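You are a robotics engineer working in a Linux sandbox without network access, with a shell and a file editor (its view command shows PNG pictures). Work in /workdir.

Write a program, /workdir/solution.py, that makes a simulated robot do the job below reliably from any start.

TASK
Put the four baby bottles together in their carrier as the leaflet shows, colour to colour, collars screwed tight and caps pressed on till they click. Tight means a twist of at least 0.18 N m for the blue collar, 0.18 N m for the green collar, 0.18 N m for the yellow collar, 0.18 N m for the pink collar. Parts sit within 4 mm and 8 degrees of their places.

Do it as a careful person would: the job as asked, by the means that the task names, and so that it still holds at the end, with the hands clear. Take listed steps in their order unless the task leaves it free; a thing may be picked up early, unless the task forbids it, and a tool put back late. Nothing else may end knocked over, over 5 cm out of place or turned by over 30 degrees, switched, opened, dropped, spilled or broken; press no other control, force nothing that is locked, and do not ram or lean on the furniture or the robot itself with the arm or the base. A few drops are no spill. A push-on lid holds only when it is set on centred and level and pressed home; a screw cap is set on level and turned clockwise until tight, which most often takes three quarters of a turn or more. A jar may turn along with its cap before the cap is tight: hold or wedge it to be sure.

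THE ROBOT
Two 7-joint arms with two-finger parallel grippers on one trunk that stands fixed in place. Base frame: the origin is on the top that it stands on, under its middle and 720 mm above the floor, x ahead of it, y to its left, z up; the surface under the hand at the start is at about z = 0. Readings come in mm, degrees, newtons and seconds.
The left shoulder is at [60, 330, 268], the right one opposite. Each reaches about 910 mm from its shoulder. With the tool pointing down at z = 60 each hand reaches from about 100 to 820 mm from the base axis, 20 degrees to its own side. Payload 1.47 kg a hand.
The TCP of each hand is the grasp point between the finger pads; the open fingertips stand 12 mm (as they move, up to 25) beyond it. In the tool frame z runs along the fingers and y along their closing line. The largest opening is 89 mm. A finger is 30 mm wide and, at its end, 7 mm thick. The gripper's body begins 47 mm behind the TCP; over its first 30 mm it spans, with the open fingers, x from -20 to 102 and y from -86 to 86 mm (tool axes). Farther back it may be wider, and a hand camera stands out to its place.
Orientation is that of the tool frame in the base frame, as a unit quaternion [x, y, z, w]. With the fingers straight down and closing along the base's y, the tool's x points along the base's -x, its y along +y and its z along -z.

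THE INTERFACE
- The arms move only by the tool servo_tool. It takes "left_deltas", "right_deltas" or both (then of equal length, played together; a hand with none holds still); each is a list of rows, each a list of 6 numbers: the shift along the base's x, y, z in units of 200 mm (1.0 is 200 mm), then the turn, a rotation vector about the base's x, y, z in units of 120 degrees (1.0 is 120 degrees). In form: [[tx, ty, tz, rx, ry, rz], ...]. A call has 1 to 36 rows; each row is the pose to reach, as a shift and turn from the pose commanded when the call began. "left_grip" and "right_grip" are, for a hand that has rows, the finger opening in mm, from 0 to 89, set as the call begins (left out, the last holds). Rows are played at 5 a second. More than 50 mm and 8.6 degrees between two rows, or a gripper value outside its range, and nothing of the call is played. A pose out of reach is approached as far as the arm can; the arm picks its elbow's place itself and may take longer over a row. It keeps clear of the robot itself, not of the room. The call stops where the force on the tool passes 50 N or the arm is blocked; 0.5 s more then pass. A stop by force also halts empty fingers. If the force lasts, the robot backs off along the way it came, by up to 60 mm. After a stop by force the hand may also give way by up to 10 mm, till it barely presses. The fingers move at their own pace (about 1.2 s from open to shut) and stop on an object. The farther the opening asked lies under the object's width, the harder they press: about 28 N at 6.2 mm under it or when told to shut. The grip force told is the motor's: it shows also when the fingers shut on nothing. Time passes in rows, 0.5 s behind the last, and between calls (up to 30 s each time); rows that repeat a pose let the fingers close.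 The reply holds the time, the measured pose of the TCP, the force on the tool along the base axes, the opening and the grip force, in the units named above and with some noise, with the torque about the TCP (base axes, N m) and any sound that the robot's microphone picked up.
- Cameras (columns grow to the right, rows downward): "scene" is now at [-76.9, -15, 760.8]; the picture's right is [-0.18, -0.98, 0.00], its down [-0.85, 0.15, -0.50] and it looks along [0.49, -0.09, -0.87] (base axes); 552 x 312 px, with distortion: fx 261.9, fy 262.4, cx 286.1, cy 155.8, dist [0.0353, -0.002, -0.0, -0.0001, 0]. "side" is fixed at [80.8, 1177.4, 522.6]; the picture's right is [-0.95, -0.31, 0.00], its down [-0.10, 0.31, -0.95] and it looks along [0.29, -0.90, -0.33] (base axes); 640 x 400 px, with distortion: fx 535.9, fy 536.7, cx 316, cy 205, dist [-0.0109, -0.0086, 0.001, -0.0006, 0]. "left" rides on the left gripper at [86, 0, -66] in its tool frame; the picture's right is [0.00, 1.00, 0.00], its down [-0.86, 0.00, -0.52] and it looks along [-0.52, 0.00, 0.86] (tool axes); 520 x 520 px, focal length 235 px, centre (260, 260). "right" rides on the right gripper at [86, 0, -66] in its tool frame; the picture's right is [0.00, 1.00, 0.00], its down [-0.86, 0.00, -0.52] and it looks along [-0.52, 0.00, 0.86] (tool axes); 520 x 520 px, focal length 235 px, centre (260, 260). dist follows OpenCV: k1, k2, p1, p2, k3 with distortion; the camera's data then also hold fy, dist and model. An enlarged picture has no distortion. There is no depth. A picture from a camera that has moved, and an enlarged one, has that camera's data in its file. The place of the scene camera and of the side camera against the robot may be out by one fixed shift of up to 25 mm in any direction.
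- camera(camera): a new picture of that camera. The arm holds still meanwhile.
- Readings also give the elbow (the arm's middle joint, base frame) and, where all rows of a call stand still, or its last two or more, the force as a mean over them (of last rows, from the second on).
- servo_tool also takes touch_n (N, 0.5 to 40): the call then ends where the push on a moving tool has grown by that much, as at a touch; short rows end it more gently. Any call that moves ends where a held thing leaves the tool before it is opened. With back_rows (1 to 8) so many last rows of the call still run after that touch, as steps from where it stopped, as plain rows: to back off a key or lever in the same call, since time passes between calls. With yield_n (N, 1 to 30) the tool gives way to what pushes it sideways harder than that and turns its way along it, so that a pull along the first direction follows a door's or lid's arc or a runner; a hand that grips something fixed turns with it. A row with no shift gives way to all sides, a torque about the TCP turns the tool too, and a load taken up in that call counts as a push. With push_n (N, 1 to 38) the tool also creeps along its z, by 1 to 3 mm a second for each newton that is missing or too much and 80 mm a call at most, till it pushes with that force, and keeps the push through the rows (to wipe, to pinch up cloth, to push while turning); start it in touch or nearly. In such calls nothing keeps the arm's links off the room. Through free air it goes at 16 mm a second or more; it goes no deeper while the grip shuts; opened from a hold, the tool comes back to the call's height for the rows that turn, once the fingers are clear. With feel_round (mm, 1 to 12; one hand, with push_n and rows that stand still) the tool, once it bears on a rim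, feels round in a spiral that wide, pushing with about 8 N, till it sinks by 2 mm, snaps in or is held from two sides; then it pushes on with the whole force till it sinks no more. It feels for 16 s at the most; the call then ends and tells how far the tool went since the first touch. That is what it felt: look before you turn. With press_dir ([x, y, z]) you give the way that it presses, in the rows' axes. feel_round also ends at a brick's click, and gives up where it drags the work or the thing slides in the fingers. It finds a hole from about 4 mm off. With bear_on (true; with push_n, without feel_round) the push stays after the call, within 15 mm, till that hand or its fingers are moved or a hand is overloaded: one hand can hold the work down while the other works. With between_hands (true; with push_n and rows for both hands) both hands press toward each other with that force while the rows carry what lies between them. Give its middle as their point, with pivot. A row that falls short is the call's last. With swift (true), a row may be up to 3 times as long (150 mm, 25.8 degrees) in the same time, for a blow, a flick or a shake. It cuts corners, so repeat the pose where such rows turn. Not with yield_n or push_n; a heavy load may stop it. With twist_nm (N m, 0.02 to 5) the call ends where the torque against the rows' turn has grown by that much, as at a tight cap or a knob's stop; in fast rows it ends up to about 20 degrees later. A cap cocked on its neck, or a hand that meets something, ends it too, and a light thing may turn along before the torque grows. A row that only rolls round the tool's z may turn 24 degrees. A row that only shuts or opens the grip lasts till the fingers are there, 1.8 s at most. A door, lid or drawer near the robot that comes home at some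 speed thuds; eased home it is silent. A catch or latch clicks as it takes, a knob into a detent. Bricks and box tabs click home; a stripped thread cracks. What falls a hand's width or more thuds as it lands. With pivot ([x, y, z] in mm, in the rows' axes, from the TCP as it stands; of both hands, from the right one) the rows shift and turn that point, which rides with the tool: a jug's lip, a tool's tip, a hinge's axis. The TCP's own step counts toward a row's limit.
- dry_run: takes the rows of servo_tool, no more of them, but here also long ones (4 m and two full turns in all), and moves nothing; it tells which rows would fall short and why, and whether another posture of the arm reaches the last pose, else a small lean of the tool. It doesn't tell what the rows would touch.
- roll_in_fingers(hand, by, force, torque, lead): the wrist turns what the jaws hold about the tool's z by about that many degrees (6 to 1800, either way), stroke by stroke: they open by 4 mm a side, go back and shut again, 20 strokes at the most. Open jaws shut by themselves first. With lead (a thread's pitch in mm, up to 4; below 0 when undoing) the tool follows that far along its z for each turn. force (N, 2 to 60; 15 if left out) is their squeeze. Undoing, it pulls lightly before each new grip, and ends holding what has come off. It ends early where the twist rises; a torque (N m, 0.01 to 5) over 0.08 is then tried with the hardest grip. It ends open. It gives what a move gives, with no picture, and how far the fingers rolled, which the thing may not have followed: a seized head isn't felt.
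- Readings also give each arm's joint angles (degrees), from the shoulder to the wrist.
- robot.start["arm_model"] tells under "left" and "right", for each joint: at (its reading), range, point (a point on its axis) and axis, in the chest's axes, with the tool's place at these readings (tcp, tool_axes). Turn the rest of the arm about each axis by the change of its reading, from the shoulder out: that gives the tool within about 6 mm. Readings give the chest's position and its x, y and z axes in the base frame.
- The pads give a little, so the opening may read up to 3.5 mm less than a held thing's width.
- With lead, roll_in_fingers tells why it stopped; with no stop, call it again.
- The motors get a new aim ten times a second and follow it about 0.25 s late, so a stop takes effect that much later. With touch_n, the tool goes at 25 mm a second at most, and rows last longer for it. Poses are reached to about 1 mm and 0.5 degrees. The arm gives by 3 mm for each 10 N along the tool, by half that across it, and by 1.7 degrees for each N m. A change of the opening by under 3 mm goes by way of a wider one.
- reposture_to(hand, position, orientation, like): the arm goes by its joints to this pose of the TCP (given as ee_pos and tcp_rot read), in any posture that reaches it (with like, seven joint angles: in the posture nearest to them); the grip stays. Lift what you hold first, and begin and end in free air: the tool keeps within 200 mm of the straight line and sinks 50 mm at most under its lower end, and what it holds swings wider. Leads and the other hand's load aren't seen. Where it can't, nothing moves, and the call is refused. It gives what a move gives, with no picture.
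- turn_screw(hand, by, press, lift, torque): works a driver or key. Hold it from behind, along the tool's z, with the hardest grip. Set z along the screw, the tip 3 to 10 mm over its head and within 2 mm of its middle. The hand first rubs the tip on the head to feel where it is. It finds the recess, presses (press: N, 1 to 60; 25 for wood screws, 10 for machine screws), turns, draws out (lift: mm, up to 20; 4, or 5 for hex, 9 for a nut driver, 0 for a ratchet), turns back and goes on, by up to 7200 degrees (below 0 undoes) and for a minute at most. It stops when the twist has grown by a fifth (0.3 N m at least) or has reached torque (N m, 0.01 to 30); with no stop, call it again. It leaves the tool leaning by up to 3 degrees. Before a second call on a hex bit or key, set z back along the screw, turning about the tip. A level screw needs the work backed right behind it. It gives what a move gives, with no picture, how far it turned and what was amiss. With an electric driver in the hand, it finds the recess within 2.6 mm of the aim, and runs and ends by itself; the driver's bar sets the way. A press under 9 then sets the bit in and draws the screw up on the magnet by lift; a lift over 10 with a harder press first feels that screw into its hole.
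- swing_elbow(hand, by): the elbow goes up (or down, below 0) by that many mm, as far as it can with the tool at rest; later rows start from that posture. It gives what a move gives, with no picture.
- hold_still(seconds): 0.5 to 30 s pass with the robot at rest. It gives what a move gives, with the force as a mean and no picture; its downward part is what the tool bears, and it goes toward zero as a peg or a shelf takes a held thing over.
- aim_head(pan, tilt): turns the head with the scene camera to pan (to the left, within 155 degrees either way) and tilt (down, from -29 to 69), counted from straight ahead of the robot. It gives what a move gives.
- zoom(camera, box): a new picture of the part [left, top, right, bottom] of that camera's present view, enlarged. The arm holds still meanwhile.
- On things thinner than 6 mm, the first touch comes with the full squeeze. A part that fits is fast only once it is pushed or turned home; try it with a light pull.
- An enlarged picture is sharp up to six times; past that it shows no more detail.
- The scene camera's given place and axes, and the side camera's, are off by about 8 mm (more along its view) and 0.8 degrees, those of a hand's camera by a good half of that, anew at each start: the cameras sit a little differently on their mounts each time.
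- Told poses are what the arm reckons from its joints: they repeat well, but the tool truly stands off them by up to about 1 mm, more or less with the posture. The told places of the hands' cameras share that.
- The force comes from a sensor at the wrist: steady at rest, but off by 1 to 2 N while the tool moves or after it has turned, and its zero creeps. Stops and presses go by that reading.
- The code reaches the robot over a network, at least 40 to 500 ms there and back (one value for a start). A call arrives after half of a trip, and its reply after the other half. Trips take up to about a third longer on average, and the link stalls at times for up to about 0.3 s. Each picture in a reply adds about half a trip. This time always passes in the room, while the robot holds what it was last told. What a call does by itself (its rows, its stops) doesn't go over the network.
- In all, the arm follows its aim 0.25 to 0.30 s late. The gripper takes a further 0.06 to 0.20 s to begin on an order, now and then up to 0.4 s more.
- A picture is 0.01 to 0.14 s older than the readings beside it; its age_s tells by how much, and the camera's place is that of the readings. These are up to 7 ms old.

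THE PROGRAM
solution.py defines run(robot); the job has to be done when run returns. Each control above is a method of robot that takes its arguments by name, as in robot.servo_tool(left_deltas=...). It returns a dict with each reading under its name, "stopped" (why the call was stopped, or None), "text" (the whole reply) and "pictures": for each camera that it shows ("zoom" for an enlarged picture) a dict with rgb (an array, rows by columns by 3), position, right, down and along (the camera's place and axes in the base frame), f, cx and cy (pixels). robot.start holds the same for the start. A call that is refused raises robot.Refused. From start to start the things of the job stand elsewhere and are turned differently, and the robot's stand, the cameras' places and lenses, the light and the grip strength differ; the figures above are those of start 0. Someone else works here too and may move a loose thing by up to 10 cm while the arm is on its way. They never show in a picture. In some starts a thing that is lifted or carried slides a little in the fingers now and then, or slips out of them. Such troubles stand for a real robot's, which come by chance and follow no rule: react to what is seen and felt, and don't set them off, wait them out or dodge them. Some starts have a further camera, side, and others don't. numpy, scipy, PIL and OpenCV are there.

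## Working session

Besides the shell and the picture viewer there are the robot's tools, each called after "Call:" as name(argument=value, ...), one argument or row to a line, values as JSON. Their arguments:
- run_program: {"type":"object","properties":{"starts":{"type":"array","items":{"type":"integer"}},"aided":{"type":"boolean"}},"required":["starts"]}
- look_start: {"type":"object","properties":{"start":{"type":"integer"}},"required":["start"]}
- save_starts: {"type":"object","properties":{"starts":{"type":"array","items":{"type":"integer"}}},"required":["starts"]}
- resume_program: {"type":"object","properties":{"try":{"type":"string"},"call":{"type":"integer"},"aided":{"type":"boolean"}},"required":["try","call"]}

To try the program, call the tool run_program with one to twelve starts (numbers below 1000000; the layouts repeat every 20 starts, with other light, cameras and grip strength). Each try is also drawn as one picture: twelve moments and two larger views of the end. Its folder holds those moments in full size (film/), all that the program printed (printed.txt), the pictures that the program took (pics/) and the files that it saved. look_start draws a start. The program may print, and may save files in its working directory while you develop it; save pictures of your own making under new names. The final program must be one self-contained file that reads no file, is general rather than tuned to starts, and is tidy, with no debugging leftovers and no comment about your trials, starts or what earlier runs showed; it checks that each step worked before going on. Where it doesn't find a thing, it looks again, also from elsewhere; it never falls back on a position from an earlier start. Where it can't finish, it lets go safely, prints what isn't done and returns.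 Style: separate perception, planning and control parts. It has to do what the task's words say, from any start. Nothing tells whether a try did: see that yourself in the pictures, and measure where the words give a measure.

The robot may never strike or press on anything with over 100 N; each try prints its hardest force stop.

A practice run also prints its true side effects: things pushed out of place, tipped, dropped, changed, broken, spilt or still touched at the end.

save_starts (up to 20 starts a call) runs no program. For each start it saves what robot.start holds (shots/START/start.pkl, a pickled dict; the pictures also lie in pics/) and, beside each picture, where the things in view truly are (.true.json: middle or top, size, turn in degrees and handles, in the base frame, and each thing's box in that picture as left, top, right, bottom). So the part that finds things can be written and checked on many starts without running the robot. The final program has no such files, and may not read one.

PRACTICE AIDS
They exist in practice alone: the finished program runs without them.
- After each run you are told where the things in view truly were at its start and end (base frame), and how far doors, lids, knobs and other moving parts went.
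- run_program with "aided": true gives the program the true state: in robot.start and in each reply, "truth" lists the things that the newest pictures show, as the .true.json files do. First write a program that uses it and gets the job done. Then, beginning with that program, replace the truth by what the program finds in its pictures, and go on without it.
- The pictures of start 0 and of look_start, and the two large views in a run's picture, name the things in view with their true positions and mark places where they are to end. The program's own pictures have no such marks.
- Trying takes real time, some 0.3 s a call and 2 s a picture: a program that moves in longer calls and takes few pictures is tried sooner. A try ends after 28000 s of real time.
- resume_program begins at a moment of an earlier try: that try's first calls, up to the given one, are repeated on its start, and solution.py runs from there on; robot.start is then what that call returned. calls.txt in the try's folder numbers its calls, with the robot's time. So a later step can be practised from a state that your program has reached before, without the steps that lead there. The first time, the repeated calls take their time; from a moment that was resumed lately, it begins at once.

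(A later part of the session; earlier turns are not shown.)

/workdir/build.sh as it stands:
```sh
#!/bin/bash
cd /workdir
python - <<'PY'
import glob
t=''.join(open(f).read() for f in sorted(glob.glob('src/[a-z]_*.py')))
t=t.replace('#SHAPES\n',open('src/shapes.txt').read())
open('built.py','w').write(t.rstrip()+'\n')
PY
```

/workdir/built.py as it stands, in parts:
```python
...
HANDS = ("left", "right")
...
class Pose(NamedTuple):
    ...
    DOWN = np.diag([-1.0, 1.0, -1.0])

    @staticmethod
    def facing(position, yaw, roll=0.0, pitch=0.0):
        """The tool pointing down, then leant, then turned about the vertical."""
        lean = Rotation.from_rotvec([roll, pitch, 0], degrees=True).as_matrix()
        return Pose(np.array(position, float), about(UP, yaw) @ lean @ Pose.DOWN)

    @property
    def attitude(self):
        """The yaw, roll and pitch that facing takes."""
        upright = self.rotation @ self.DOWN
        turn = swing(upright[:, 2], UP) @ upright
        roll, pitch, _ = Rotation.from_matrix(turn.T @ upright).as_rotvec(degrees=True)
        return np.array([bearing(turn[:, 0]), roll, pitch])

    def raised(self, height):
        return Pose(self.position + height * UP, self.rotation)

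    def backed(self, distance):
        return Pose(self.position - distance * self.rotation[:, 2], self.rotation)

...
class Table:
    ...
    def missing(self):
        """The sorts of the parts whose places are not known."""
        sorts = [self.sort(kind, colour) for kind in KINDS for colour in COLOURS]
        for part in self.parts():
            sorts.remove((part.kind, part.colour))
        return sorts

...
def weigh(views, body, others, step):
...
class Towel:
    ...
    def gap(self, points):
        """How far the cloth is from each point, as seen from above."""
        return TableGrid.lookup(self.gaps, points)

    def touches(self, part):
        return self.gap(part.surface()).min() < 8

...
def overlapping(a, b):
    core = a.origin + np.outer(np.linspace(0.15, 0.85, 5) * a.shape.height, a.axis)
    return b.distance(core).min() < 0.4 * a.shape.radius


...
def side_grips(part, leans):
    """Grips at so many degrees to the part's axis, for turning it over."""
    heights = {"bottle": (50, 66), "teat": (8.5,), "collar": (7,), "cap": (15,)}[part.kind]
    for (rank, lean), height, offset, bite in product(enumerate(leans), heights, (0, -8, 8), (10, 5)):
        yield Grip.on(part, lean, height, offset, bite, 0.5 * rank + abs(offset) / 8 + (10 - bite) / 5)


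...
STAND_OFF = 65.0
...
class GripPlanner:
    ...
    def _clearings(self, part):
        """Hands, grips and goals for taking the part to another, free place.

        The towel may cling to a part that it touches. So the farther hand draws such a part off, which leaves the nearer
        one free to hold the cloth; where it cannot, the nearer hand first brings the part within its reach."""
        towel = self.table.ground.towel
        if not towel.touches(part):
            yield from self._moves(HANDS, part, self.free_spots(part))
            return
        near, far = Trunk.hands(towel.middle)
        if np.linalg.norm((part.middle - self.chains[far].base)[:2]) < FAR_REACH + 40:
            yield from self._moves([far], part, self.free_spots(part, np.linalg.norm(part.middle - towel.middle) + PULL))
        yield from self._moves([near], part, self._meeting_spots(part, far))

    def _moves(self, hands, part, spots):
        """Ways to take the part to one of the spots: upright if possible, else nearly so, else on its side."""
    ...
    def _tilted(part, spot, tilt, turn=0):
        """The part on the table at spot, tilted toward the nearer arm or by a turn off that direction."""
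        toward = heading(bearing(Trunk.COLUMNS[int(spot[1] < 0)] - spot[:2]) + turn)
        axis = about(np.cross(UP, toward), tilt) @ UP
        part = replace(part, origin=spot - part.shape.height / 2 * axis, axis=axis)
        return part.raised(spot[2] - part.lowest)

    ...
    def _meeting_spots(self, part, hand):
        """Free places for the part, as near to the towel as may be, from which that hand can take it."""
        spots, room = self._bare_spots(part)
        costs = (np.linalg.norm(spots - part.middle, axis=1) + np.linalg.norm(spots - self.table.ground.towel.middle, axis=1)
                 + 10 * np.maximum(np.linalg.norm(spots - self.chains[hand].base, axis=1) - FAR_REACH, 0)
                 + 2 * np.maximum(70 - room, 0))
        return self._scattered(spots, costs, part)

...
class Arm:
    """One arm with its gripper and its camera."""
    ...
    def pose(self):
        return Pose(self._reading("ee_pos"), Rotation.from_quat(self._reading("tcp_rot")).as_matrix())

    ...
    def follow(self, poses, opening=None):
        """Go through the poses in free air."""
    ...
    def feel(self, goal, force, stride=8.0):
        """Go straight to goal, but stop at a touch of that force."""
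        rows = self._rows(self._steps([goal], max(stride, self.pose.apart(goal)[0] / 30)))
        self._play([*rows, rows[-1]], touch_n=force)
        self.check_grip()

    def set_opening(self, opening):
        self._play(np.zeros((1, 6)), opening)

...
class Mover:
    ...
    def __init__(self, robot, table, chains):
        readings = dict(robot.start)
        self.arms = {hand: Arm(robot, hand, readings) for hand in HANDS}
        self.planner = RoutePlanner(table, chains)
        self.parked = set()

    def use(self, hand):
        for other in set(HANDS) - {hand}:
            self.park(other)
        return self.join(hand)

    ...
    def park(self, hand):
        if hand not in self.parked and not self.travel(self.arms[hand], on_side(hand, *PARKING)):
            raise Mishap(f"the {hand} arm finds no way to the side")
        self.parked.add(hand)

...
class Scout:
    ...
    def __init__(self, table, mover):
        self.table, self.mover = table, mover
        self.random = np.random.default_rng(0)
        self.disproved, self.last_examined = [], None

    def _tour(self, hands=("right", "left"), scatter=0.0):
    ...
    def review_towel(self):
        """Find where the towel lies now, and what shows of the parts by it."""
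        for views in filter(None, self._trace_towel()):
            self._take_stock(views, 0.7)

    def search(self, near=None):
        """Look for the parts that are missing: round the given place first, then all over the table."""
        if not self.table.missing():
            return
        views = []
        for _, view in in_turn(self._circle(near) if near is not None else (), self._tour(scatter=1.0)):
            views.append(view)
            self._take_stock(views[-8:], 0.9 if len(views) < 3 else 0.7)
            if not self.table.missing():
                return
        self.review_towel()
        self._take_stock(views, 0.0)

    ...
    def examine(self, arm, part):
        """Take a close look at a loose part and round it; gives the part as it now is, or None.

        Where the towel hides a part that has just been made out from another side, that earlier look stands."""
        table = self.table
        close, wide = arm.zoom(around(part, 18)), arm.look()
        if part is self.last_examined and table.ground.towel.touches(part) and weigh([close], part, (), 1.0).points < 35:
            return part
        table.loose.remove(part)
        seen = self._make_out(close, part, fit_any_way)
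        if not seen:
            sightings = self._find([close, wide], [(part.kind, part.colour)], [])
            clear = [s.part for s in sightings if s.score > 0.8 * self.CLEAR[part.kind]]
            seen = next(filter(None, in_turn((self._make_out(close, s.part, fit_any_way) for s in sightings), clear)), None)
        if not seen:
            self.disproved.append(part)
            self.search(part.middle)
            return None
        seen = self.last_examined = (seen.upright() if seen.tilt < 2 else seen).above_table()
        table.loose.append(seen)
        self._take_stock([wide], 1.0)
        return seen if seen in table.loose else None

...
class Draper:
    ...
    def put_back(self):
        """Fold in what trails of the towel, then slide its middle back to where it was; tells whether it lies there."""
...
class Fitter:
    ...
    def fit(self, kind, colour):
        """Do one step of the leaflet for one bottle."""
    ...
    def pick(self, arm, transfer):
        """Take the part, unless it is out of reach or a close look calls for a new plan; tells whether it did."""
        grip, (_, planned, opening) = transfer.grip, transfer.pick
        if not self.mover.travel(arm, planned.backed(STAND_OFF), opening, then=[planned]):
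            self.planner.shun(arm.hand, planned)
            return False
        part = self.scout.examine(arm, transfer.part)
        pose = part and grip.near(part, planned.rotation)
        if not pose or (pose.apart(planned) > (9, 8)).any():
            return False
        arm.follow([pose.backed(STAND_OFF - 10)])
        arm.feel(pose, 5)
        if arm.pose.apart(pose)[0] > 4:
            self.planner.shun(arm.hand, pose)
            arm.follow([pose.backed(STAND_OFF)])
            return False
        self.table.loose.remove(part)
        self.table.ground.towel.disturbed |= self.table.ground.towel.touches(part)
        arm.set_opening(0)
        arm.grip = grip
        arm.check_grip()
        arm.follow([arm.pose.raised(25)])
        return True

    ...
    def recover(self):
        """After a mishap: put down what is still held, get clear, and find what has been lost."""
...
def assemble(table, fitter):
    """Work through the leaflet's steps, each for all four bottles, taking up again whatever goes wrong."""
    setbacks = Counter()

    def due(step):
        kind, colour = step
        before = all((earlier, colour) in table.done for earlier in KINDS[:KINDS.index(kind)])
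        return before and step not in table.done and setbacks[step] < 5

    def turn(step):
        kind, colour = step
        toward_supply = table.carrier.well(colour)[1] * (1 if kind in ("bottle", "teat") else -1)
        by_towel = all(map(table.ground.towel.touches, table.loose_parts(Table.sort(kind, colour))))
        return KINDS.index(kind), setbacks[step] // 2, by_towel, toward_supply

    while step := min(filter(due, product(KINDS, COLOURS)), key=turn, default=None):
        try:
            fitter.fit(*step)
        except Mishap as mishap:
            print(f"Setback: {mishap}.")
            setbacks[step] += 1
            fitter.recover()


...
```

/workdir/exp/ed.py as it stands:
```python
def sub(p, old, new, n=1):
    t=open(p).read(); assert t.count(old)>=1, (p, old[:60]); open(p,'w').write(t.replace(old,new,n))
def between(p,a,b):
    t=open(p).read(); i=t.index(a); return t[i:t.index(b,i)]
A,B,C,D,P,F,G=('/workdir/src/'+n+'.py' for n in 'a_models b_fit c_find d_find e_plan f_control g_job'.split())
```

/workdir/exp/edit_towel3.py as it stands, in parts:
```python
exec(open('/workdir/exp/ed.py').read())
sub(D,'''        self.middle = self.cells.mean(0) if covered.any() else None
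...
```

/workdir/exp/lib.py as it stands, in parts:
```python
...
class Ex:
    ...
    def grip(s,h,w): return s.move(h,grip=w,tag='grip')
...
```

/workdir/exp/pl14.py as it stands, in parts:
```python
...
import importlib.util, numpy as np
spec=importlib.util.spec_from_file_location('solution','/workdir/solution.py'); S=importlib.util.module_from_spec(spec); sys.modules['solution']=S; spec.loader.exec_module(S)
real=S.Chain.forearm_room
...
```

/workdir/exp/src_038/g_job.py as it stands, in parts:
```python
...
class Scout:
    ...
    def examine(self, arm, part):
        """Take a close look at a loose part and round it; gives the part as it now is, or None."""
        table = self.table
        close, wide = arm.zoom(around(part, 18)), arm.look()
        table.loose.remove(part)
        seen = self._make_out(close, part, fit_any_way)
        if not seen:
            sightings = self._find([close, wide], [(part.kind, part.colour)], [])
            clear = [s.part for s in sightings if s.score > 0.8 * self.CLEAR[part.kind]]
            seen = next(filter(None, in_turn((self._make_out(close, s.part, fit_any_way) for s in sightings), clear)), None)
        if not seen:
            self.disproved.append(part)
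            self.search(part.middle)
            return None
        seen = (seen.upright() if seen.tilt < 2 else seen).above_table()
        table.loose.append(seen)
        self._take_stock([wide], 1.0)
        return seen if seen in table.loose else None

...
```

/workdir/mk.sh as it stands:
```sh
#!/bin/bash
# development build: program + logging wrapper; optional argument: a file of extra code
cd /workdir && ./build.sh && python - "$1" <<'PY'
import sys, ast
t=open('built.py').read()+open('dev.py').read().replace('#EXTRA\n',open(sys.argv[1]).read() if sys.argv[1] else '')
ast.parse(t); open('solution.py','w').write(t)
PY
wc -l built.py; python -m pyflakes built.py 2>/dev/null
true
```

```bash
cd /workdir && grep -n -B3 -A3 "passed its limit" runs/039_start1109/log.txt | cut -c1-210; grep -h "MISHAP\|leant" runs/039_start11*/log.txt | cut -c1-150; for r in 1113 1104 1110; do grep -h "put_back\|_trace_towel" runs/039_start$r/log.txt | cut -c1-120; echo; done
```

```text
463-#362 [804]    r 1 {'right_grip': 0.0}  [351.3 136.  142.9] [13. -0. -0.] F [0.0, -0.1, 0.3] Mz 0.0 w 42.1 27 q [  56   20    2  105   -1   55 -134] 
464-#363 [805]    r 3 {'push_n': 20}  [352.6 137.6 143. ] [13. -0. -0.] F [-3.9, -5.2, 19.4] Mz -0.01 w 42.1 27 q [  56   20    2  105   -1   55 -134] 
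465-#364 [807]    r 4 {'push_n': 33}  [351.7 136.7 142.6] [13.  0. -1.] F [-2.1, -3.7, 30.5] Mz -0.03 w 42.1 27 q [  56   20    2  106   -2   53 -134] 
466:#365 [809]    r 14 {'push_n': 33, 'twist_nm': 0.29}  [351.6 137.5 142.4] [-11.   1.  -0.] F [-0.1, -0.3, 0.8] Mz -0.04 w 42.1 28 q [  58   20    0  106    0   53 -111] stopped in row 3: the force on the too
467-#366 [810]    r 1 {'right_grip': 58.0}  [351.6 137.5 142.2] [-11.   1.  -0.] F [0.0, 0.3, 0.0] Mz -0.04 w 58.4 0 q [  58   20    0  106    0   53 -111] 
468-#367 [812]    r 3 {}  [351.8 137.5 177.8] [-11.   1.  -0.] F [0.1, 0.2, -0.1] Mz -0.04 w 58.4 0 q [  58   17    0  104    0   58 -111] 
469-#368 [814]    r 3 {}  [352.1 137.6 178.1] [13.  1. -1.] F [0.2, -0.1, 0.1] Mz 0.0 w 58.4 0 q [  54   17    4  104   -1   58 -134] 
--
471-#370 [817]    r 3 {'touch_n': 5}  [351.4 136.  143.2] [13.  0. -0.] F [-0.1, 0.0, 0.0] Mz 0.01 w 58.4 0 q [  54   20    4  106   -2   54 -134] 
472-#371 [819]    r 1 {'right_grip': 0.0}  [351.5 135.9 143.3] [13. -0.  0.] F [0.0, 0.1, 0.3] Mz 0.01 w 42.8 27 q [  54   20    4  105   -2   55 -134] 
473-#372 [821]    r 3 {'push_n': 20}  [352.6 137.8 143.2] [13. -0. -0.] F [-3.7, -6.2, 19.4] Mz 0.01 w 42.8 27 q [  54   20    4  105   -2   55 -133] 
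474:#373 [823]    r 4 {'push_n': 33}  [352.4 137.  142.7] [13.  0. -1.] F [-0.7, -1.2, 1.4] Mz -0.02 w 42.8 28 q [  54   20    5  106   -2   54 -133] stopped in row 4: the force on the tool passed its limit at 
475-#374 [825]    r 14 {'push_n': 33, 'twist_nm': 0.29}  [352.3 140.  142.9] [-32.   0.  -0.] F [-0.2, -0.4, 0.8] Mz -0.05 w 42.8 27 q [ 58  20   0 105  -1  54 -89] stopped in row 5: the torque grew by the amou
476-#375 [826]    r 1 {'right_grip': 58.0}  [352.4 140.  142.9] [-32.   0.  -0.] F [-0.1, 0.5, 0.0] Mz -0.05 w 58.0 0 q [ 58  20   0 105   0  54 -89] 
477-#376 [828]    r 3 {}  [352.9 140.2 178.4] [-32.   0.  -0.] F [0.0, 0.4, -0.3] Mz -0.05 w 58.0 0 q [ 58  18   0 102  -1  59 -89] 
#109 [194] MISHAP the pink bottle is not in the fingers, which stand at 8 mm
#159 [316] MISHAP the green bottle is not in the fingers, which stand at 0 mm
#160 [233] MISHAP the yellow bottle is not in the fingers, which stand at 0 mm
#1214 [1987] MISHAP the collar for the pink bottle is not to be got hold of
#102 [119] _trace_towel -> 4 views, middle [ 542.5 -565.4    0. ] cells 1398 touching []
#413 [664] _trace_towel -> 4 views, middle [ 502.3 -501.6    0. ] cells 2243 touching ['green collar']
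#462 [749] _trace_towel -> 4 views, middle [ 502.3 -480.5    0. ] cells 2563 touching []
#462 [749] put_back home [ 542.5 -565.4    0. ] now [ 502.3 -480.5    0. ]
#487 [784] _trace_towel -> 4 views, middle [ 505.7 -510.9    0. ] cells 2135 touching []
#512 [820] _trace_towel -> 4 views, middle [ 528.2 -544.9    0. ] cells 1732 touching []
#537 [856] _trace_towel -> 4 views, middle [ 548.3 -549.     0. ] cells 1320 touching []
#537 [856] put_back -> True miss [ -5.8 -16.3   0. ]
#666 [1085] put_back home [ 542.5 -565.4    0. ] now [ 548.3 -549.     0. ]
#666 [1085] put_back -> True miss [ -5.8 -16.3   0. ]

#96 [122] _trace_towel -> 4 views, middle [ 434.1 -561.2    0. ] cells 1342 touching []
#523 [943] _trace_towel -> 4 views, middle [ 431.8 -513.9    0. ] cells 1925 touching ['yellow cap']
#565 [1016] _trace_towel -> 4 views, middle [ 431.4 -506.5    0. ] cells 1935 touching []
#565 [1016] put_back home [ 434.1 -561.2    0. ] now [ 431.4 -506.5    0. ]
#593 [1058] _trace_towel -> 4 views, middle [ 427.2 -529.7    0. ] cells 1640 touching []
#618 [1096] _trace_towel -> 4 views, middle [ 424.3 -532.3    0. ] cells 1627 touching []
#643 [1138] _trace_towel -> 4 views, middle [ 430.9 -523.1    0. ] cells 1548 touching []
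#668 [1176] _trace_towel -> 4 views, middle [ 431.  -545.7    0. ] cells 1323 touching []
#668 [1176] put_back -> True miss [  3.  -15.5   0. ]
#685 [1205] put_back home [ 434.1 -561.2    0. ] now [ 431.  -545.7    0. ]
#685 [1205] put_back -> True miss [  3.  -15.5   0. ]

#132 [150] _trace_towel -> 4 views, middle [ 521.  -640.5    0. ] cells 1633 touching []
#476 [782] _trace_towel -> 4 views, middle [ 520.8 -641.5    0. ] cells 1638 touching []
#476 [782] put_back home [ 521.  -640.5    0. ] now [ 520.8 -641.5    0. ]
#476 [782] put_back -> True miss [0.1 1.  0. ]
#589 [976] put_back home [ 521.  -640.5    0. ] now [ 520.8 -641.5    0. ]
#589 [976] put_back -> True miss [0.1 1.  0. ]
```

```bash
cd /workdir && ./lg 039_start1119 478 512 170 | cut -c1-170 | head -50; ./pv 039_start1119 456 460 464 468 490 494 498 502 506 507 581 582
```

```text
#478 [772] r 3 {} [ 555.9 -524.3 132.3] [158. -0. 0.] F [0.0, -0.1, 0.0] Mz 0.0 w 46.4 0
#478 [772] on_towel [ 556. -512. 0.] 36 [array([ 0., 0., 90.]), array([ -30.2, -137.6, 130. ]), array([ -30.2, -137.6, 50. ])]
#478 [772] on_towel -> right [ 556. -524. 24.2] [128.6 0. 0. ]
#480 [774] r 10 {right_grip: 36.0} [ 555.6 -523.9 114. ] [129. 0. -0.] F [-0.4, -0.2, -0.1] Mz 0.0 w 36.1 0
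#481 [779] r 13 {touch_n: 4} [ 556.4 -524. 26.1] [129. -0. 0.] F [-0.1, 0.0, 1.3] Mz -0.01 w 36.5 1 stopped in row 13: touch
#482 [782] r 8 {push_n: 7, right_grip: 0.0} [ 559.9 -523.2 31.7] [129. -1. 1.] F [0.1, 2.0, 10.2] Mz -0.01 w 2.3 28
#483 [783] r 3 {} [ 556.7 -523.8 65.1] [129. -0. -0.] F [0.0, 0.0, -0.2] Mz -0.02 w 1.9 28
#484 [785] r 8 {} [ 525.7 -661.7 114.2] [129. -0. 0.] F [0.0, 0.0, -0.1] Mz 0.0 w 1.9 28
#485 [788] r 6 {touch_n: 3} [ 525.9 -661.9 73.9] [128. -0. -0.] F [-0.2, 0.0, 0.1] Mz 0.0 w 1.9 29
#486 [789] r 1 {right_grip: 46.0} [ 526. -661.8 73.9] [128. -0. -0.] F [-0.2, 0.0, -0.2] Mz 0.0 w 45.6 0
#487 [790] r 3 {} [ 525.8 -661.7 144.6] [128. -0. 0.] F [0.1, 0.1, 0.0] Mz -0.01 w 45.6 0
#489 [795] r 17 {right_grip: 88.0} [ 489. -664.1 220.3] [21. -0. -0.] F [-2.6, -0.6, -2.0] Mz -0.08 w 88.5 0
#493 [798] r 12 {right_grip: 88.0} [ 533.3 -689.3 219.2] [101. 0. -0.] F [-0.5, -0.1, -0.5] Mz -0.02 w 88.5 0
#497 [802] r 13 {right_grip: 88.0} [ 566.2 -642.4 220. ] [-169. -0. 0.] F [0.1, -0.2, 0.1] Mz 0.01 w 88.5 0
#501 [805] r 11 {right_grip: 88.0} [ 524.6 -609.9 220.3] [-90. -0. -0.] F [-0.7, -0.1, -0.3] Mz -0.03 w 88.5 0
#503 [805] _trace_towel -> 4 views, middle [ 518.8 -674.4 0. ] cells 1399 touching []
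#503 [805] _find -> 4 views, gone []
#503 [805] _find -> 4 views, gone [] 0.77 pink collar [ 562. -625.8 26.2] t99.2 ERR [-1. -0.8 0.2] tilt 100
#503 [805] next_transfer -> right pink collar [ 562. -625.8 26.2] t99.2 ERR [-1. -0.8 0.2] tilt 100 lean 62 cost 22.6 open 56 goal [ 432. -372. 27.2] t0
#505 [820] r 25 {right_grip: 56.0} [ 554.1 -670.2 94.1] [108. -16. -37.] F [-0.5, -1.0, -0.4] Mz -0.06 w 56.2 0
#507 [820] close snug 0.00 score 0.00/0 pink collar [ 562. -625.8 26.2] t99.2 ERR [-1. -0.8 0.2] tilt 100 moved [0. 0. 0.]
#507 [820] close snug 0.00 score 0.00/0 pink collar [ 562. -625.8 26.2] t80.8 ERR [-1. -0.8 0.2] tilt 100 moved [0. 0. 0.]
#507 [820] close snug 0.00 score 0.00/0 pink collar [ 562. -625.8 26.2] t115.0 ERR [-1. -0.8 0.2] tilt 100 moved [0. 0. 0.]
#507 [820] close snug 0.00 score 0.00/0 pink collar [ 562. -625.8 26.2] t115.0 ERR [-1. -0.8 0.2] tilt 100 moved [0. 0. 0.]
#507 [820] close snug 0.00 score 0.00/0 pink collar [ 562. -625.8 26.2] t115.0 ERR [-1. -0.8 0.2] tilt 100 moved [0. 0. 0.]
#507 [820] _find -> 2 views, gone [] 0.41 pink collar [ 616.7 -534.1 9.6] t0.3 ERR [ 53.7 90.9 -16.4] tilt 100
#507 [820] close snug 0.38 score 0.06/9 pink collar [ 617.6 -537.8 8.2] t16.0 ERR [ 54.6 87.2 -17.8] tilt 100 moved [ 0.9 -3.7 -1.4]
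#507 [820] close snug 0.26 score 0.35/16 pink collar [ 616.7 -543.6 7.5] t163.4 ERR [ 53.7 81.4 -18.5] tilt 100 moved [-0.9 -5.7 -0.7]
#507 [820] close snug 0.45 score 0.03/6 pink collar [ 615.4 -544.7 9.3] t49.6 ERR [ 52.4 80.3 -16.7] tilt 100 moved [-2.2 -6.9 1. ]
#507 [820] close snug 0.47 score 0.05/6 pink collar [ 620.5 -542.9 9.2] t97.1 ERR [ 57.5 82.1 -16.8] tilt 100 moved [ 1.7 -4. 4.1]
#507 [820] close snug 0.35 score 0.07/7 pink collar [ 617.5 -538.4 4.5] t43.3 ERR [ 54.5 86.6 -21.5] tilt 100 moved [-0.4 0.3 -0.7]
#507 [820] search [(collar, pink)] [ 562. -625.8 26.2]
#509 [828] r 16 {right_grip: 88.0} [ 526. -642.8 220.3] [24. -0. -0.] F [-2.5, -0.2, -2.0] Mz -0.08 w 88.5 0
#510 [828] _find -> 1 views, gone []
#512 [831] r 12 {right_grip: 88.0} [ 572.1 -664.1 220.3] [105. -0. 0.] F [-0.7, 0.0, -0.4] Mz -0.02 w 88.5 0
```

View /workdir/view/a.png

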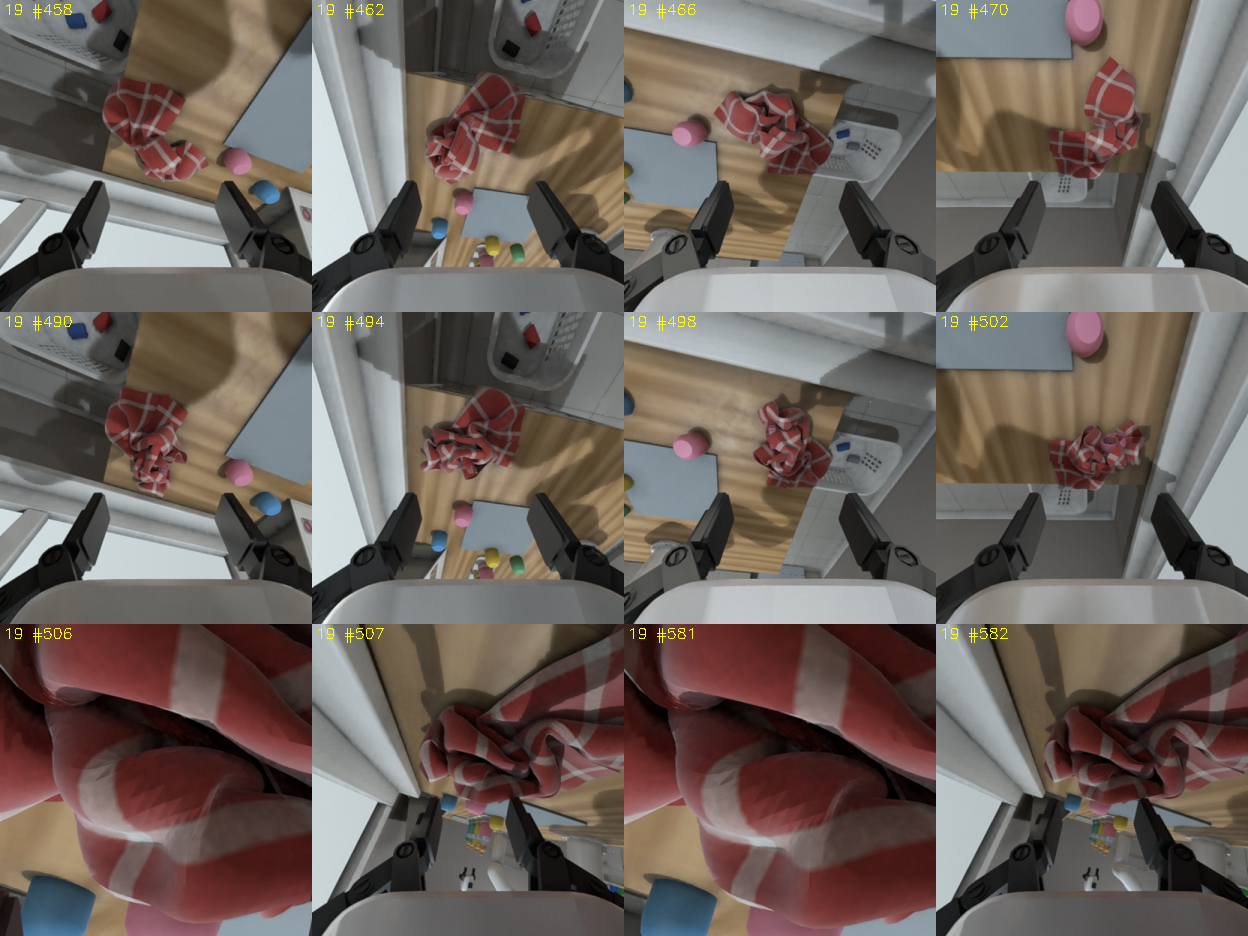

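```bash
cd /workdir && cp -r src exp/src_039 && cat > exp/edit_40.py <<'EOF'
exec(open('/workdir/exp/ed.py').read())
sub(G,'''        self.disproved, self.last_examined = [], None
''','''        self.disproved, self.examined = [], []
''')
sub(G,'''        if part is self.last_examined and table.ground.towel.touches(part) and weigh([close], part, (), 1.0).points < 35:
            return part
''','''        again = any(old.name == part.name and overlapping(old, part) for old in self.examined)
        self.examined.append(part)
        if again and table.ground.towel.touches(part) and weigh([close], part, (), 1.0).points < 35:
            return part
''')
sub(G,"Where the towel hides a part that has just been made out from another side, that earlier look stands.","Where the towel hides a part that has been looked for there before, what other pictures showed of it stands.")
sub(G,"seen = self.last_examined = (seen","seen = (seen")
sub(G,'''        if not self.table.missing():
            return
        views = []
''','''        if self.table.missing() and near is not None and self.table.ground.towel.gap(near) < 8:
            self.review_towel()
        if not self.table.missing():
            return
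        views = []
''')
sub(G,'''        arm.follow([pose.backed(STAND_OFF - 10)])
        arm.feel(pose, 5)
''','''        entangled = self.table.ground.towel.touches(part)
        arm.follow([pose.backed(STAND_OFF - 10)])
        arm.feel(pose, 12 if entangled else 5)
''')
sub(G,'''        self.table.ground.towel.disturbed |= self.table.ground.towel.touches(part)
        arm.set_opening(0)
        arm.grip = grip
''','''        self.table.ground.towel.disturbed |= entangled
        arm.set_opening(0)
        arm.grip = replace(grip, width=grip.width + np.clip(arm.opening - grip.width - 2, 0, 8 * entangled))
''')
sub(P,'''        yield from self._moves([near], part, self._meeting_spots(part, far))
''','''        spots = self._meeting_spots(part, far)
        if part.tilt > 60:
            yield [near], part, side_grips(part, (90,)), [self._tilted(part, spot, 90) for spot in spots]
        yield from self._moves([near], part, spots)
''')
EOF
python exp/edit_40.py && cat > exp/e23.py <<'EOF'
_RESUME = "/workdir/runs/039_start1119/state_412.pkl"; _MAXCLOCK = 1500
def _experiment(fitter):
    fitter.scout.examined = []
    table = fitter.table
    for _ in range(5):
        try: fitter.fit("collar", "pink"); break
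        except Mishap as m: print("Setback", m); fitter.recover()
    print("put back", fitter.draper.put_back())
    for hand in HANDS: fitter.mover.park(hand)
EOF
./mk.sh exp/e23.py; grep -n "def overlapping" -A4 built.py
```

```text
2497 built.py
1097:def overlapping(a, b):
1098-    core = a.origin + np.outer(np.linspace(0.15, 0.85, 5) * a.shape.height, a.axis)
1099-    return b.distance(core).min() < 0.4 * a.shape.radius
1100-
1101-
```

Call:
resume_program(
  try="039_start1119",
  call=412,
  aided=true,
)

```text
start 1119: the program ran to its end; ended at 1501 s after 557 calls; force stops 1, the hardest at 50 N; side effects: red towel was pushed out of place; bb right is still touched; red towel is still touched; picture: runs/040_start1119/film.png
truly, at the start (base frame, mm): bottle carrier middle [370.0, -70.0, 15.0], turned -90.0 degrees; blue baby bottle middle [456.0, 207.0, 63.0], turned 145.0 degrees; rubber teat middle [574.0, 402.0, 22.0], turned -95.0 degrees; green baby bottle middle [480.0, -61.0, 55.0], turned -98.0 degrees; rubber teat middle [558.0, 265.0, 22.0], turned 38.0 degrees; yellow baby bottle middle [232.0, 65.0, 55.0], turned 104.0 degrees; rubber teat middle [173.0, 135.0, 22.0], turned 108.0 degrees; pink baby bottle middle [370.0, 333.0, 63.0], turned -90.0 degrees; rubber teat middle [462.0, 71.0, 22.0], turned -93.0 degrees; blue collar middle [486.0, -276.0, 15.0], turned -23.0 degrees; blue bottle cap middle [563.0, -329.0, 23.0], turned -5.0 degrees; green collar middle [416.0, -468.0, 18.0], turned 4.0 degrees; green bottle cap middle [262.0, -229.0, 23.0], turned 97.0 degrees; yellow collar middle [399.0, -603.0, 10.0], turned 83.0 degrees; yellow bottle cap middle [374.0, -277.0, 31.0], turned 1.0 degrees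; pink collar middle [547.0, -568.0, 12.0], turned 47.0 degrees
truly, at the end (base frame, mm): bottle carrier middle [370.0, -70.0, 15.0], turned -90.0 degrees; blue baby bottle middle [373.0, 49.0, 63.0], turned 98.0 degrees; rubber teat middle [374.0, 50.0, 133.0], turned -165.0 degrees; green baby bottle middle [374.0, -29.0, 63.0], turned -106.0 degrees; rubber teat middle [375.0, -29.0, 133.0], turned -13.0 degrees; yellow baby bottle middle [372.0, -110.0, 63.0], turned 73.0 degrees; rubber teat middle [372.0, -109.0, 133.0], turned 40.0 degrees; pink baby bottle middle [374.0, -190.0, 63.0], turned -146.0 degrees; rubber teat middle [375.0, -191.0, 133.0], turned -151.0 degrees; blue collar middle [373.0, 49.0, 115.0], turned -61.0 degrees; blue bottle cap middle [563.0, -329.0, 23.0], turned -5.0 degrees; green collar middle [374.0, -29.0, 115.0], turned -130.0 degrees; green bottle cap middle [203.0, -186.0, 23.0], turned 165.0 degrees; yellow collar middle [372.0, -110.0, 115.0], turned -61.0 degrees; yellow bottle cap middle [428.0, -287.0, 31.0], turned -177.0 degrees; pink collar middle [569.0, -536.0, 35.0], turned 70.0 degrees
Setback the pink collar is not in the fingers, which stand at 37 mm
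Setback the pink collar is not in the fingers, which stand at 37 mm
Setback the left hand did not get through: stopped in row 10 (right hand): the force on the tool passed its limit at 50 N (the readings are from after the stop); the commanded pose is now the measured one
ABORTED by the development limits
calls 969 pics 166 clock 1501 real 2653 cpu 104 MB 488 cpus 2
```

```bash
cd /workdir; grep -h "next_transfer\|MISHAP\|_trace_towel\|put_back\|on_towel ->\|search ->\|fit (\|_grip': 0.0\|bear_on\|examine_held\|stopped in row.*50 N\|leant" runs/040_start1119/log.txt | sed 's/  */ /g' | cut -c1-170 | head -80
```

```text
#412 [676] fit ('collar', 'pink')
#471 [755] _trace_towel -> 4 views, middle [ 526.1 -649.8 0. ] cells 1681 touching []
#471 [755] search -> [] pink collar [ 537.9 -560.3 10.1] t0.1 ERR [-9.1 7.7 -1.9] tilt 5
#471 [755] next_transfer -> right pink collar [ 537.9 -560.3 10.1] t0.1 ERR [-9.1 7.7 -1.9] tilt 5 lean 0 cost 23.0 open 63 goal [ 432. -372. 17.5] t0
#491 [776] _trace_towel -> 4 views, middle [ 526.1 -650.2 0. ] cells 1680 touching []
#565 [871] _trace_towel -> 4 views, middle [ 526.1 -649.7 0. ] cells 1683 touching []
#565 [871] search -> [('collar', 'pink')] pink cap [ 509.6 -465. 27.6] t8.9 
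#627 [950] _trace_towel -> 4 views, middle [ 526. -650. 0.] cells 1675 touching []
#627 [950] search -> [('collar', 'pink')] pink cap [ 509.6 -465. 27.6] t8.9 
#627 [950] on_towel -> right [ 556. -524. 24.2] [158.6 0. 0. ]
#631 [963] r 8 {'push_n': 7, 'right_grip': 0.0} [ 557.2 -524.7 25.8] [159. 0. 0.] F [-1.5, 0.8, 6.6] Mz 0.0 w 0.0 22 q [-18 29 -4 114 3 37 -2] 
#634 [968] on_towel -> right [ 556. -524. 24.2] [128.6 0. 0. ]
#638 [977] r 8 {'push_n': 7, 'right_grip': 0.0} [ 557.7 -525. 25.8] [129. -0. -0.] F [-1.1, 0.1, 6.8] Mz 0.0 w 0.0 21 q [-15 29 -6 114 6 37 26] 
#641 [981] on_towel -> right [ 556. -524. 24.2] [-171.4 0. 0. ]
#645 [992] r 8 {'push_n': 7, 'right_grip': 0.0} [ 556.8 -524.4 25.9] [-171. 0. 0.] F [-0.9, 0.2, 5.2] Mz -0.01 w 0.0 21 q [-19 29 -2 114 2 37 -31] 
#648 [995] on_towel -> right [ 556. -524. 24.2] [98.6 0. 0. ]
#652 [1008] r 8 {'push_n': 7, 'right_grip': 0.0} [ 557.3 -524.7 25.7] [99. -1. 0.] F [-1.3, -0.4, 7.1] Mz 0.0 w 0.0 23 q [-12 29 -10 114 8 37 54] 
#655 [1012] MISHAP the towel is not to be got hold of
#671 [1026] _trace_towel -> 4 views, middle [ 528.1 -648.8 0. ] cells 1704 touching []
#671 [1026] on_towel -> right [ 516. -752. 24.2] [137.2 0. 0. ]
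#675 [1039] r 8 {'push_n': 7, 'right_grip': 0.0} [ 517.6 -753.2 26.9] [137. -0. 0.] F [-1.2, 1.5, 7.9] Mz 0.0 w 1.9 28 q [-36 44 -9 88 9 48 -5] 
#696 [1066] _trace_towel -> 4 views, middle [ 531.3 -615. 0. ] cells 1216 touching []
#696 [1066] next_transfer -> right pink collar [ 502.1 -665.3 10.1] t0.6 ERR [ 0.1 -0.3 0.1] tilt 0 lean 20 cost 17.2 open 63 goal [ 384. -396. 17.5] t0
#704 [1085] r 1 {'right_grip': 0.0} [ 504.6 -669.5 46.2] [28. -1. 19.] F [-3.2, 1.5, 26.4] Mz -0.02 w 37.2 25 q [-18 38 -16 96 -9 56 126] 
#704 [1085] MISHAP the pink collar is not in the fingers, which stand at 37 mm
#722 [1101] _trace_towel -> 4 views, middle [ 532.8 -637.2 0. ] cells 1217 touching []
#722 [1101] search -> [] pink collar [ 526.2 -678.1 9.8] t0.6 ERR [-0.8 -0.1 -0.2] tilt 0
#722 [1101] fit ('collar', 'pink')
#722 [1101] next_transfer -> right pink collar [ 526.2 -678.1 9.8] t0.6 ERR [-0.8 -0.1 -0.2] tilt 0 lean 0 cost 24.9 open 63 goal [ 384. -396. 17.5] t0
#729 [1114] next_transfer -> right pink collar [ 526.2 -678.1 9.8] t0.6 ERR [-0.8 -0.1 -0.2] tilt 0 lean 0 cost 27.9 open 63 goal [ 384. -396. 17.5] t0
#736 [1128] next_transfer -> right pink collar [ 526.2 -678.1 9.8] t0.6 ERR [10.2 4.9 -0.2] tilt 0 lean 0 cost 27.9 open 63 goal [ 384. -396. 17.5] t0
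#743 [1142] next_transfer -> right pink collar [ 526.2 -678.1 9.8] t0.6 ERR [11.2 4.9 -0.2] tilt 0 lean 28 cost 24.8 open 63 goal [ 384. -396. 17.5] t0
#750 [1153] next_transfer -> right pink collar [ 526.2 -678.1 9.8] t0.6 ERR [12.2 7.9 -0.2] tilt 0 lean 20 cost 25.9 open 63 goal [ 384. -396. 17.5] t0
#757 [1166] r 1 {'right_grip': 0.0} [ 525.9 -679.1 39.2] [43. 0. 21.] F [-6.9, 4.7, 20.1] Mz -0.07 w 36.9 21 q [-27 40 -5 93 -21 55 120] 
#757 [1166] MISHAP the pink collar is not in the fingers, which stand at 37 mm
#775 [1182] _trace_towel -> 4 views, middle [ 526. -647.2 0. ] cells 1317 touching []
#775 [1182] search -> [] pink collar [ 497. -719.9 10.1] t1.4 ERR [-1. 0.1 0.1] tilt 0
#775 [1182] fit ('collar', 'pink')
#775 [1182] next_transfer -> right pink collar [ 497. -719.9 10.1] t1.4 ERR [-1. 0.1 0.1] tilt 0 lean 20 cost 9.2 open 63 goal [ 384. -396. 17.5] t0
#782 [1202] r 1 {'right_grip': 0.0} [ 486.7 -719.1 29.6] [50. 1. 20.] F [-7.7, 0.0, 2.9] Mz 0.16 w 48.3 28 q [-35 38 -1 99 -26 49 112] stopped in row 1: the held thing le
#786 [1207] examine_held -> True origin [-11.2 0.2 27.3] lean 20.6 roll -0.3
#806 [1228] _trace_towel -> 4 views, middle [ 450.4 -512.7 0. ] cells 2182 touching ['pink cap', 'pink collar']
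#806 [1228] next_transfer -> left pink collar [ 384.9 -395.6 17.5] t0.0 ERR [-4.1 1.4 -6.5] tilt 13 lean 20 cost 6.6 open 63 goal [ 480. -132. 9.5] t0
#812 [1242] next_transfer -> left pink collar [ 388.7 -396.6 25.1] t12.6 ERR [-0.3 0.4 1.1] tilt 13 lean 28 cost 3.9 open 63 goal [240. -12. 9.5] t0
#819 [1259] l 1 {'left_grip': 0.0} [ 391.7 -395.3 44.1] [128. 9. 19.] F [0.0, 0.1, 0.4] Mz -0.01 w 50.2 28 q [62 72 7 40 -2 48 12] 
#822 [1266] r 14 {'right_grip': 0.0} [ 388.5 -499.5 90.8] [ 49. 14. -14.] F [0.2, -0.3, -0.8] Mz 0.0 w 0.0 20 q [-108 10 73 138 7 52 92] 
#824 [1271] r 6 {'push_n': 12, 'bear_on': True} [ 389.1 -501. 36.2] [ 48. 14. -14.] F [-2.3, 0.0, 14.3] Mz 0.01 w 0.0 20 q [-94 22 58 139 -4 43 99] 
#826 [1274] l 22 {} [ 339.1 -260.7 167.6] [125. 6. 23.] F [0.9, 0.7, 1.4] Mz -0.07 w 50.2 28 q [ 56 24 9 104 -2 29 10] stopped in row 10 (right hand): the force on the to
#826 [1274] MISHAP the left hand did not get through: stopped in row 10 (right hand): the force on the tool passed its limit at 50 N (the readings are from after the stop
#835 [1287] examine_held -> True origin [-10.3 0.9 28.8] lean 26.1 roll -1.9
#841 [1296] search -> [] pink collar [241. -12.3 9.5] t0.0 ERR [ -1. 0.7 -56.5] tilt 3
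#841 [1296] fit ('collar', 'pink')
#859 [1315] _trace_towel -> 4 views, middle [ 269.6 -232.2 0. ] cells 1234 touching ['green cap']
#859 [1315] put_back home [ 525.8 -649.6 0. ] now [ 269.6 -232.2 0. ]
#859 [1315] on_towel -> right [ 224. -132. 24.2] [-129.7 0. 0. ]
#863 [1329] r 8 {'push_n': 7, 'right_grip': 0.0} [ 225.1 -130.4 25.8] [-130. 0. -0.] F [0.3, 0.6, 2.7] Mz 0.0 w 0.0 23 q [ 4 -18 58 169 38 26 -25] 
#866 [1333] on_towel -> right [ 224. -132. 24.2] [-159.7 0. 0. ]
#870 [1344] r 8 {'push_n': 7, 'right_grip': 0.0} [ 225. -130.9 25.8] [-160. 0. 0.] F [-1.8, -1.3, 10.8] Mz -0.04 w 1.5 28 q [ 9 -17 52 170 33 24 8] 
#891 [1370] _trace_towel -> 4 views, middle [ 532.1 -510.1 0. ] cells 1497 touching ['pink cap']
#891 [1370] on_towel -> right [ 392. -484. 24.2] [155.1 0. 0. ]
#895 [1384] r 8 {'push_n': 7, 'right_grip': 0.0} [ 393.8 -483.9 33.9] [155. -0. 0.] F [0.1, 1.0, 7.6] Mz -0.01 w 2.7 28 q [-62 5 36 150 -7 25 5] 
#916 [1408] _trace_towel -> 4 views, middle [ 527.1 -545.7 0. ] cells 1524 touching ['pink cap']
#916 [1408] on_towel -> right [ 412. -524. 24.2] [151.1 0. 0. ]
#923 [1424] r 8 {'push_n': 7, 'right_grip': 0.0} [ 413.7 -525.5 26.6] [151. 0. 0.] F [-1.7, 0.6, 7.6] Mz 0.0 w 0.0 23 q [-68 14 36 143 -18 27 13] 
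#926 [1428] on_towel -> right [ 412. -524. 24.2] [121.1 0. 0. ]
#930 [1438] r 8 {'push_n': 7, 'right_grip': 0.0} [ 413.3 -525. 26. ] [121. -0. 0.] F [-1.5, -0.4, 7.0] Mz -0.03 w 0.0 23 q [-72 15 41 142 -21 28 46] 
#933 [1442] on_towel -> right [ 412. -524. 24.2] [-178.9 0. 0. ]
#940 [1460] r 8 {'push_n': 7, 'right_grip': 0.0} [ 413.7 -524.4 26.9] [-179. 0. 0.] F [-1.7, 1.4, 7.4] Mz 0.02 w 0.0 0 q [-23 11 -6 143 3 26 -32] 
#943 [1464] on_towel -> right [ 412. -524. 24.2] [91.1 0. 0. ]
#947 [1476] r 8 {'push_n': 7, 'right_grip': 0.0} [ 412.9 -524.2 33.4] [91. 0. -0.] F [-0.9, 0.7, 6.9] Mz 0.03 w 0.0 21 q [-29 10 0 143 0 28 60] 
#950 [1480] MISHAP the towel is not to be got hold of
#966 [1493] _trace_towel -> 4 views, middle [ 524.1 -546. 0. ] cells 1597 touching ['pink cap']
#966 [1493] on_towel -> right [ 428. -512. 24.2] [-146.3 0. 0. ]
```

```bash
cd /workdir && cp -r src exp/src_040 && cp exp/src_039/* src/ && python - <<'EOF'
exec(open('/workdir/exp/ed.py').read())
sub(G,'''        readings = dict(robot.start)
        self.arms = {hand: Arm(robot, hand, readings) for hand in HANDS}
''','''        self.readings = dict(robot.start)
        self.arms = {hand: Arm(robot, hand, self.readings) for hand in HANDS}
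''')
sub(G,'''    def use(self, hand):
''','''    @property
    def clock(self):
        return self.readings["clock"]

    def use(self, hand):
''')
sub(G,"    setbacks = Counter()\n","    setbacks, seconds = Counter(), Counter()\n")
sub(G,"setbacks[step] < 5","setbacks[step] < 5 and seconds[step] < 900")
sub(G,'''        try:
            fitter.fit(*step)
''','''        began = fitter.mover.clock
        try:
            fitter.fit(*step)
''')
sub(G,'''            fitter.recover()


def run''','''            fitter.recover()
        seconds[step] += fitter.mover.clock - began


def run''')
EOF
./build.sh; python - <<'EOF'
import re,ast,collections
t=open('/workdir/built.py').read(); tree=ast.parse(t)
words=collections.Counter(re.findall(r'[A-Za-z_]\w*',t))
names=set()
for n in ast.walk(tree):
    if isinstance(n,(ast.FunctionDef,ast.ClassDef)): names.add(n.name)
    if isinstance(n,ast.Name) and isinstance(n.ctx,ast.Store): names.add(n.id)
    if isinstance(n,ast.Attribute) and isinstance(n.ctx,ast.Store): names.add(n.attr)
    if isinstance(n,ast.alias): names.add(n.asname or n.name)
print('used once:',[n for n in names if words[n]<2])
print('longest',max(map(len,t.split('\n'))), 'triple blank', [i for i,m in enumerate(re.finditer(r'\n\n\n\n',t))])
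print([l for l in t.split('\n') if '#' in l and '====' not in l]); print(re.findall(r'open\(|pickle|truth|start \d|trial',t))
EOF
sed -n 1,60p built.py; grep -n "print(" built.py
```

```text
used once: ['__getitem__']
longest 135 triple blank [0, 1, 2]
['# Models of the things', '# Perception', '# Planning', '# Control', '# The job']
[]
"""Assemble four baby bottles in their carrier: bottles, teats, collars, caps.

Sections: models of the things, perception, planning, control, the job.
Lengths are in mm, angles in degrees, places in the robot's base frame.
"""
from collections import Counter
from contextlib import contextmanager, nullcontext, suppress
from dataclasses import dataclass, field, replace
from functools import cache, cached_property
from itertools import chain as in_turn, groupby, islice, product
from typing import NamedTuple

import cv2
import numpy as np
from scipy import ndimage
from scipy.linalg import block_diag
from scipy.spatial.transform import Rotation

# ======================================================================================
# Models of the things
# ======================================================================================

UP = np.array([0.0, 0.0, 1.0])
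HANDS = ("left", "right")
KINDS = ("bottle", "teat", "collar", "cap")
COLOURS = ("blue", "green", "yellow", "pink")
PAINTS = COLOURS + ("amber",)
GLASS, HOLE, UNPAINTED = len(PAINTS), len(PAINTS) + 1, -1


def unit(v):
    v = np.asarray(v, float)
    return v / np.maximum(np.linalg.norm(v, axis=-1, keepdims=True), 1e-9)


def angle_between(a, b):
    return float(np.degrees(np.arccos(np.clip(unit(a) @ unit(b), -1, 1))))


def about(axis, degrees):
    """Rotation matrix for a turn about an axis."""
    return Rotation.from_rotvec(unit(axis) * np.radians(degrees)).as_matrix()


def swing(a, b):
    """The smallest rotation that takes direction a to direction b."""
    axis = np.cross(a, b)
    if np.linalg.norm(axis) < 1e-6:
        axis = np.cross(a, np.eye(3)[np.argmin(np.abs(a))])
    return about(axis, angle_between(a, b))


def heading(degrees):
    return np.array([np.cos(np.radians(degrees)), np.sin(np.radians(degrees)), 0.0])


def bearing(direction):
    return float(np.degrees(np.arctan2(direction[1], direction[0])))


2425:            print(f"The {cap.name} sits level and has been pressed hard, but no click was heard.")
2472:            print(f"Setback: {mishap}.")
2488:            print("Not done: the towel is not back where it lay.")
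2490:        print(f"Stopping: {mishap}.")
2495:    print("Not done: " + ", ".join(undone) if undone else "All four bottles are put together.")
```

```bash
cd /workdir && python - <<'EOF'
import re,glob
for f in glob.glob('/workdir/src/*.py'):
    t=open(f).read(); u=re.sub(r'(?<=\S)\n\n\n\n+(?=\S)','\n\n\n',t)
    if u!=t: open(f,'w').write(u); print('fixed',f)
EOF
./build.sh; python - <<'EOF'
import re
t=open('/workdir/built.py').read(); u=re.sub(r'\n\n\n\n+','\n\n\n',t); open('/workdir/solution.py','w').write(u); print(len(t)-len(u))
compile(u,'solution.py','exec')
EOF
cp solution.py exp/solution_final1.py; wc -l solution.py; tail -48 solution.py
```

```text
fixed /workdir/src/b_fit.py
fixed /workdir/src/a_models.py
1
2492 solution.py
            if self.planner.stance(arm.hand, arm.grip, goal):
                return self.set_down(arm, goal)


def assemble(table, fitter):
    """Work through the leaflet's steps, each for all four bottles, taking up again whatever goes wrong."""
    setbacks, seconds = Counter(), Counter()

    def due(step):
        kind, colour = step
        before = all((earlier, colour) in table.done for earlier in KINDS[:KINDS.index(kind)])
        return before and step not in table.done and setbacks[step] < 5 and seconds[step] < 900

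    def turn(step):
        kind, colour = step
        toward_supply = table.carrier.well(colour)[1] * (1 if kind in ("bottle", "teat") else -1)
        by_towel = all(map(table.ground.towel.touches, table.loose_parts(Table.sort(kind, colour))))
        return KINDS.index(kind), setbacks[step] // 2, by_towel, toward_supply

    while step := min(filter(due, product(KINDS, COLOURS)), key=turn, default=None):
        began = fitter.mover.clock
        try:
            fitter.fit(*step)
        except Mishap as mishap:
            print(f"Setback: {mishap}.")
            setbacks[step] += 1
            fitter.recover()
        seconds[step] += fitter.mover.clock - began


def run(robot):
    table = Table()
    chains = {hand: Chain(robot.start["arm_model"][hand], robot.start["chest position"]) for hand in HANDS}
    mover = Mover(robot, table, chains)
    scout = Scout(table, mover)
    fitter = Fitter(table, chains, mover, scout)
    try:
        scout.survey()
        assemble(table, fitter)
        if not fitter.draper.put_back():
            print("Not done: the towel is not back where it lay.")
    except Mishap as mishap:
        print(f"Stopping: {mishap}.")
    for hand in HANDS:
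        with suppress(Mishap):
            mover.park(hand)
    undone = [f"{kind} of the {colour} bottle" for kind, colour in product(KINDS, COLOURS) if (kind, colour) not in table.done]
    print("Not done: " + ", ".join(undone) if undone else "All four bottles are put together.")
```

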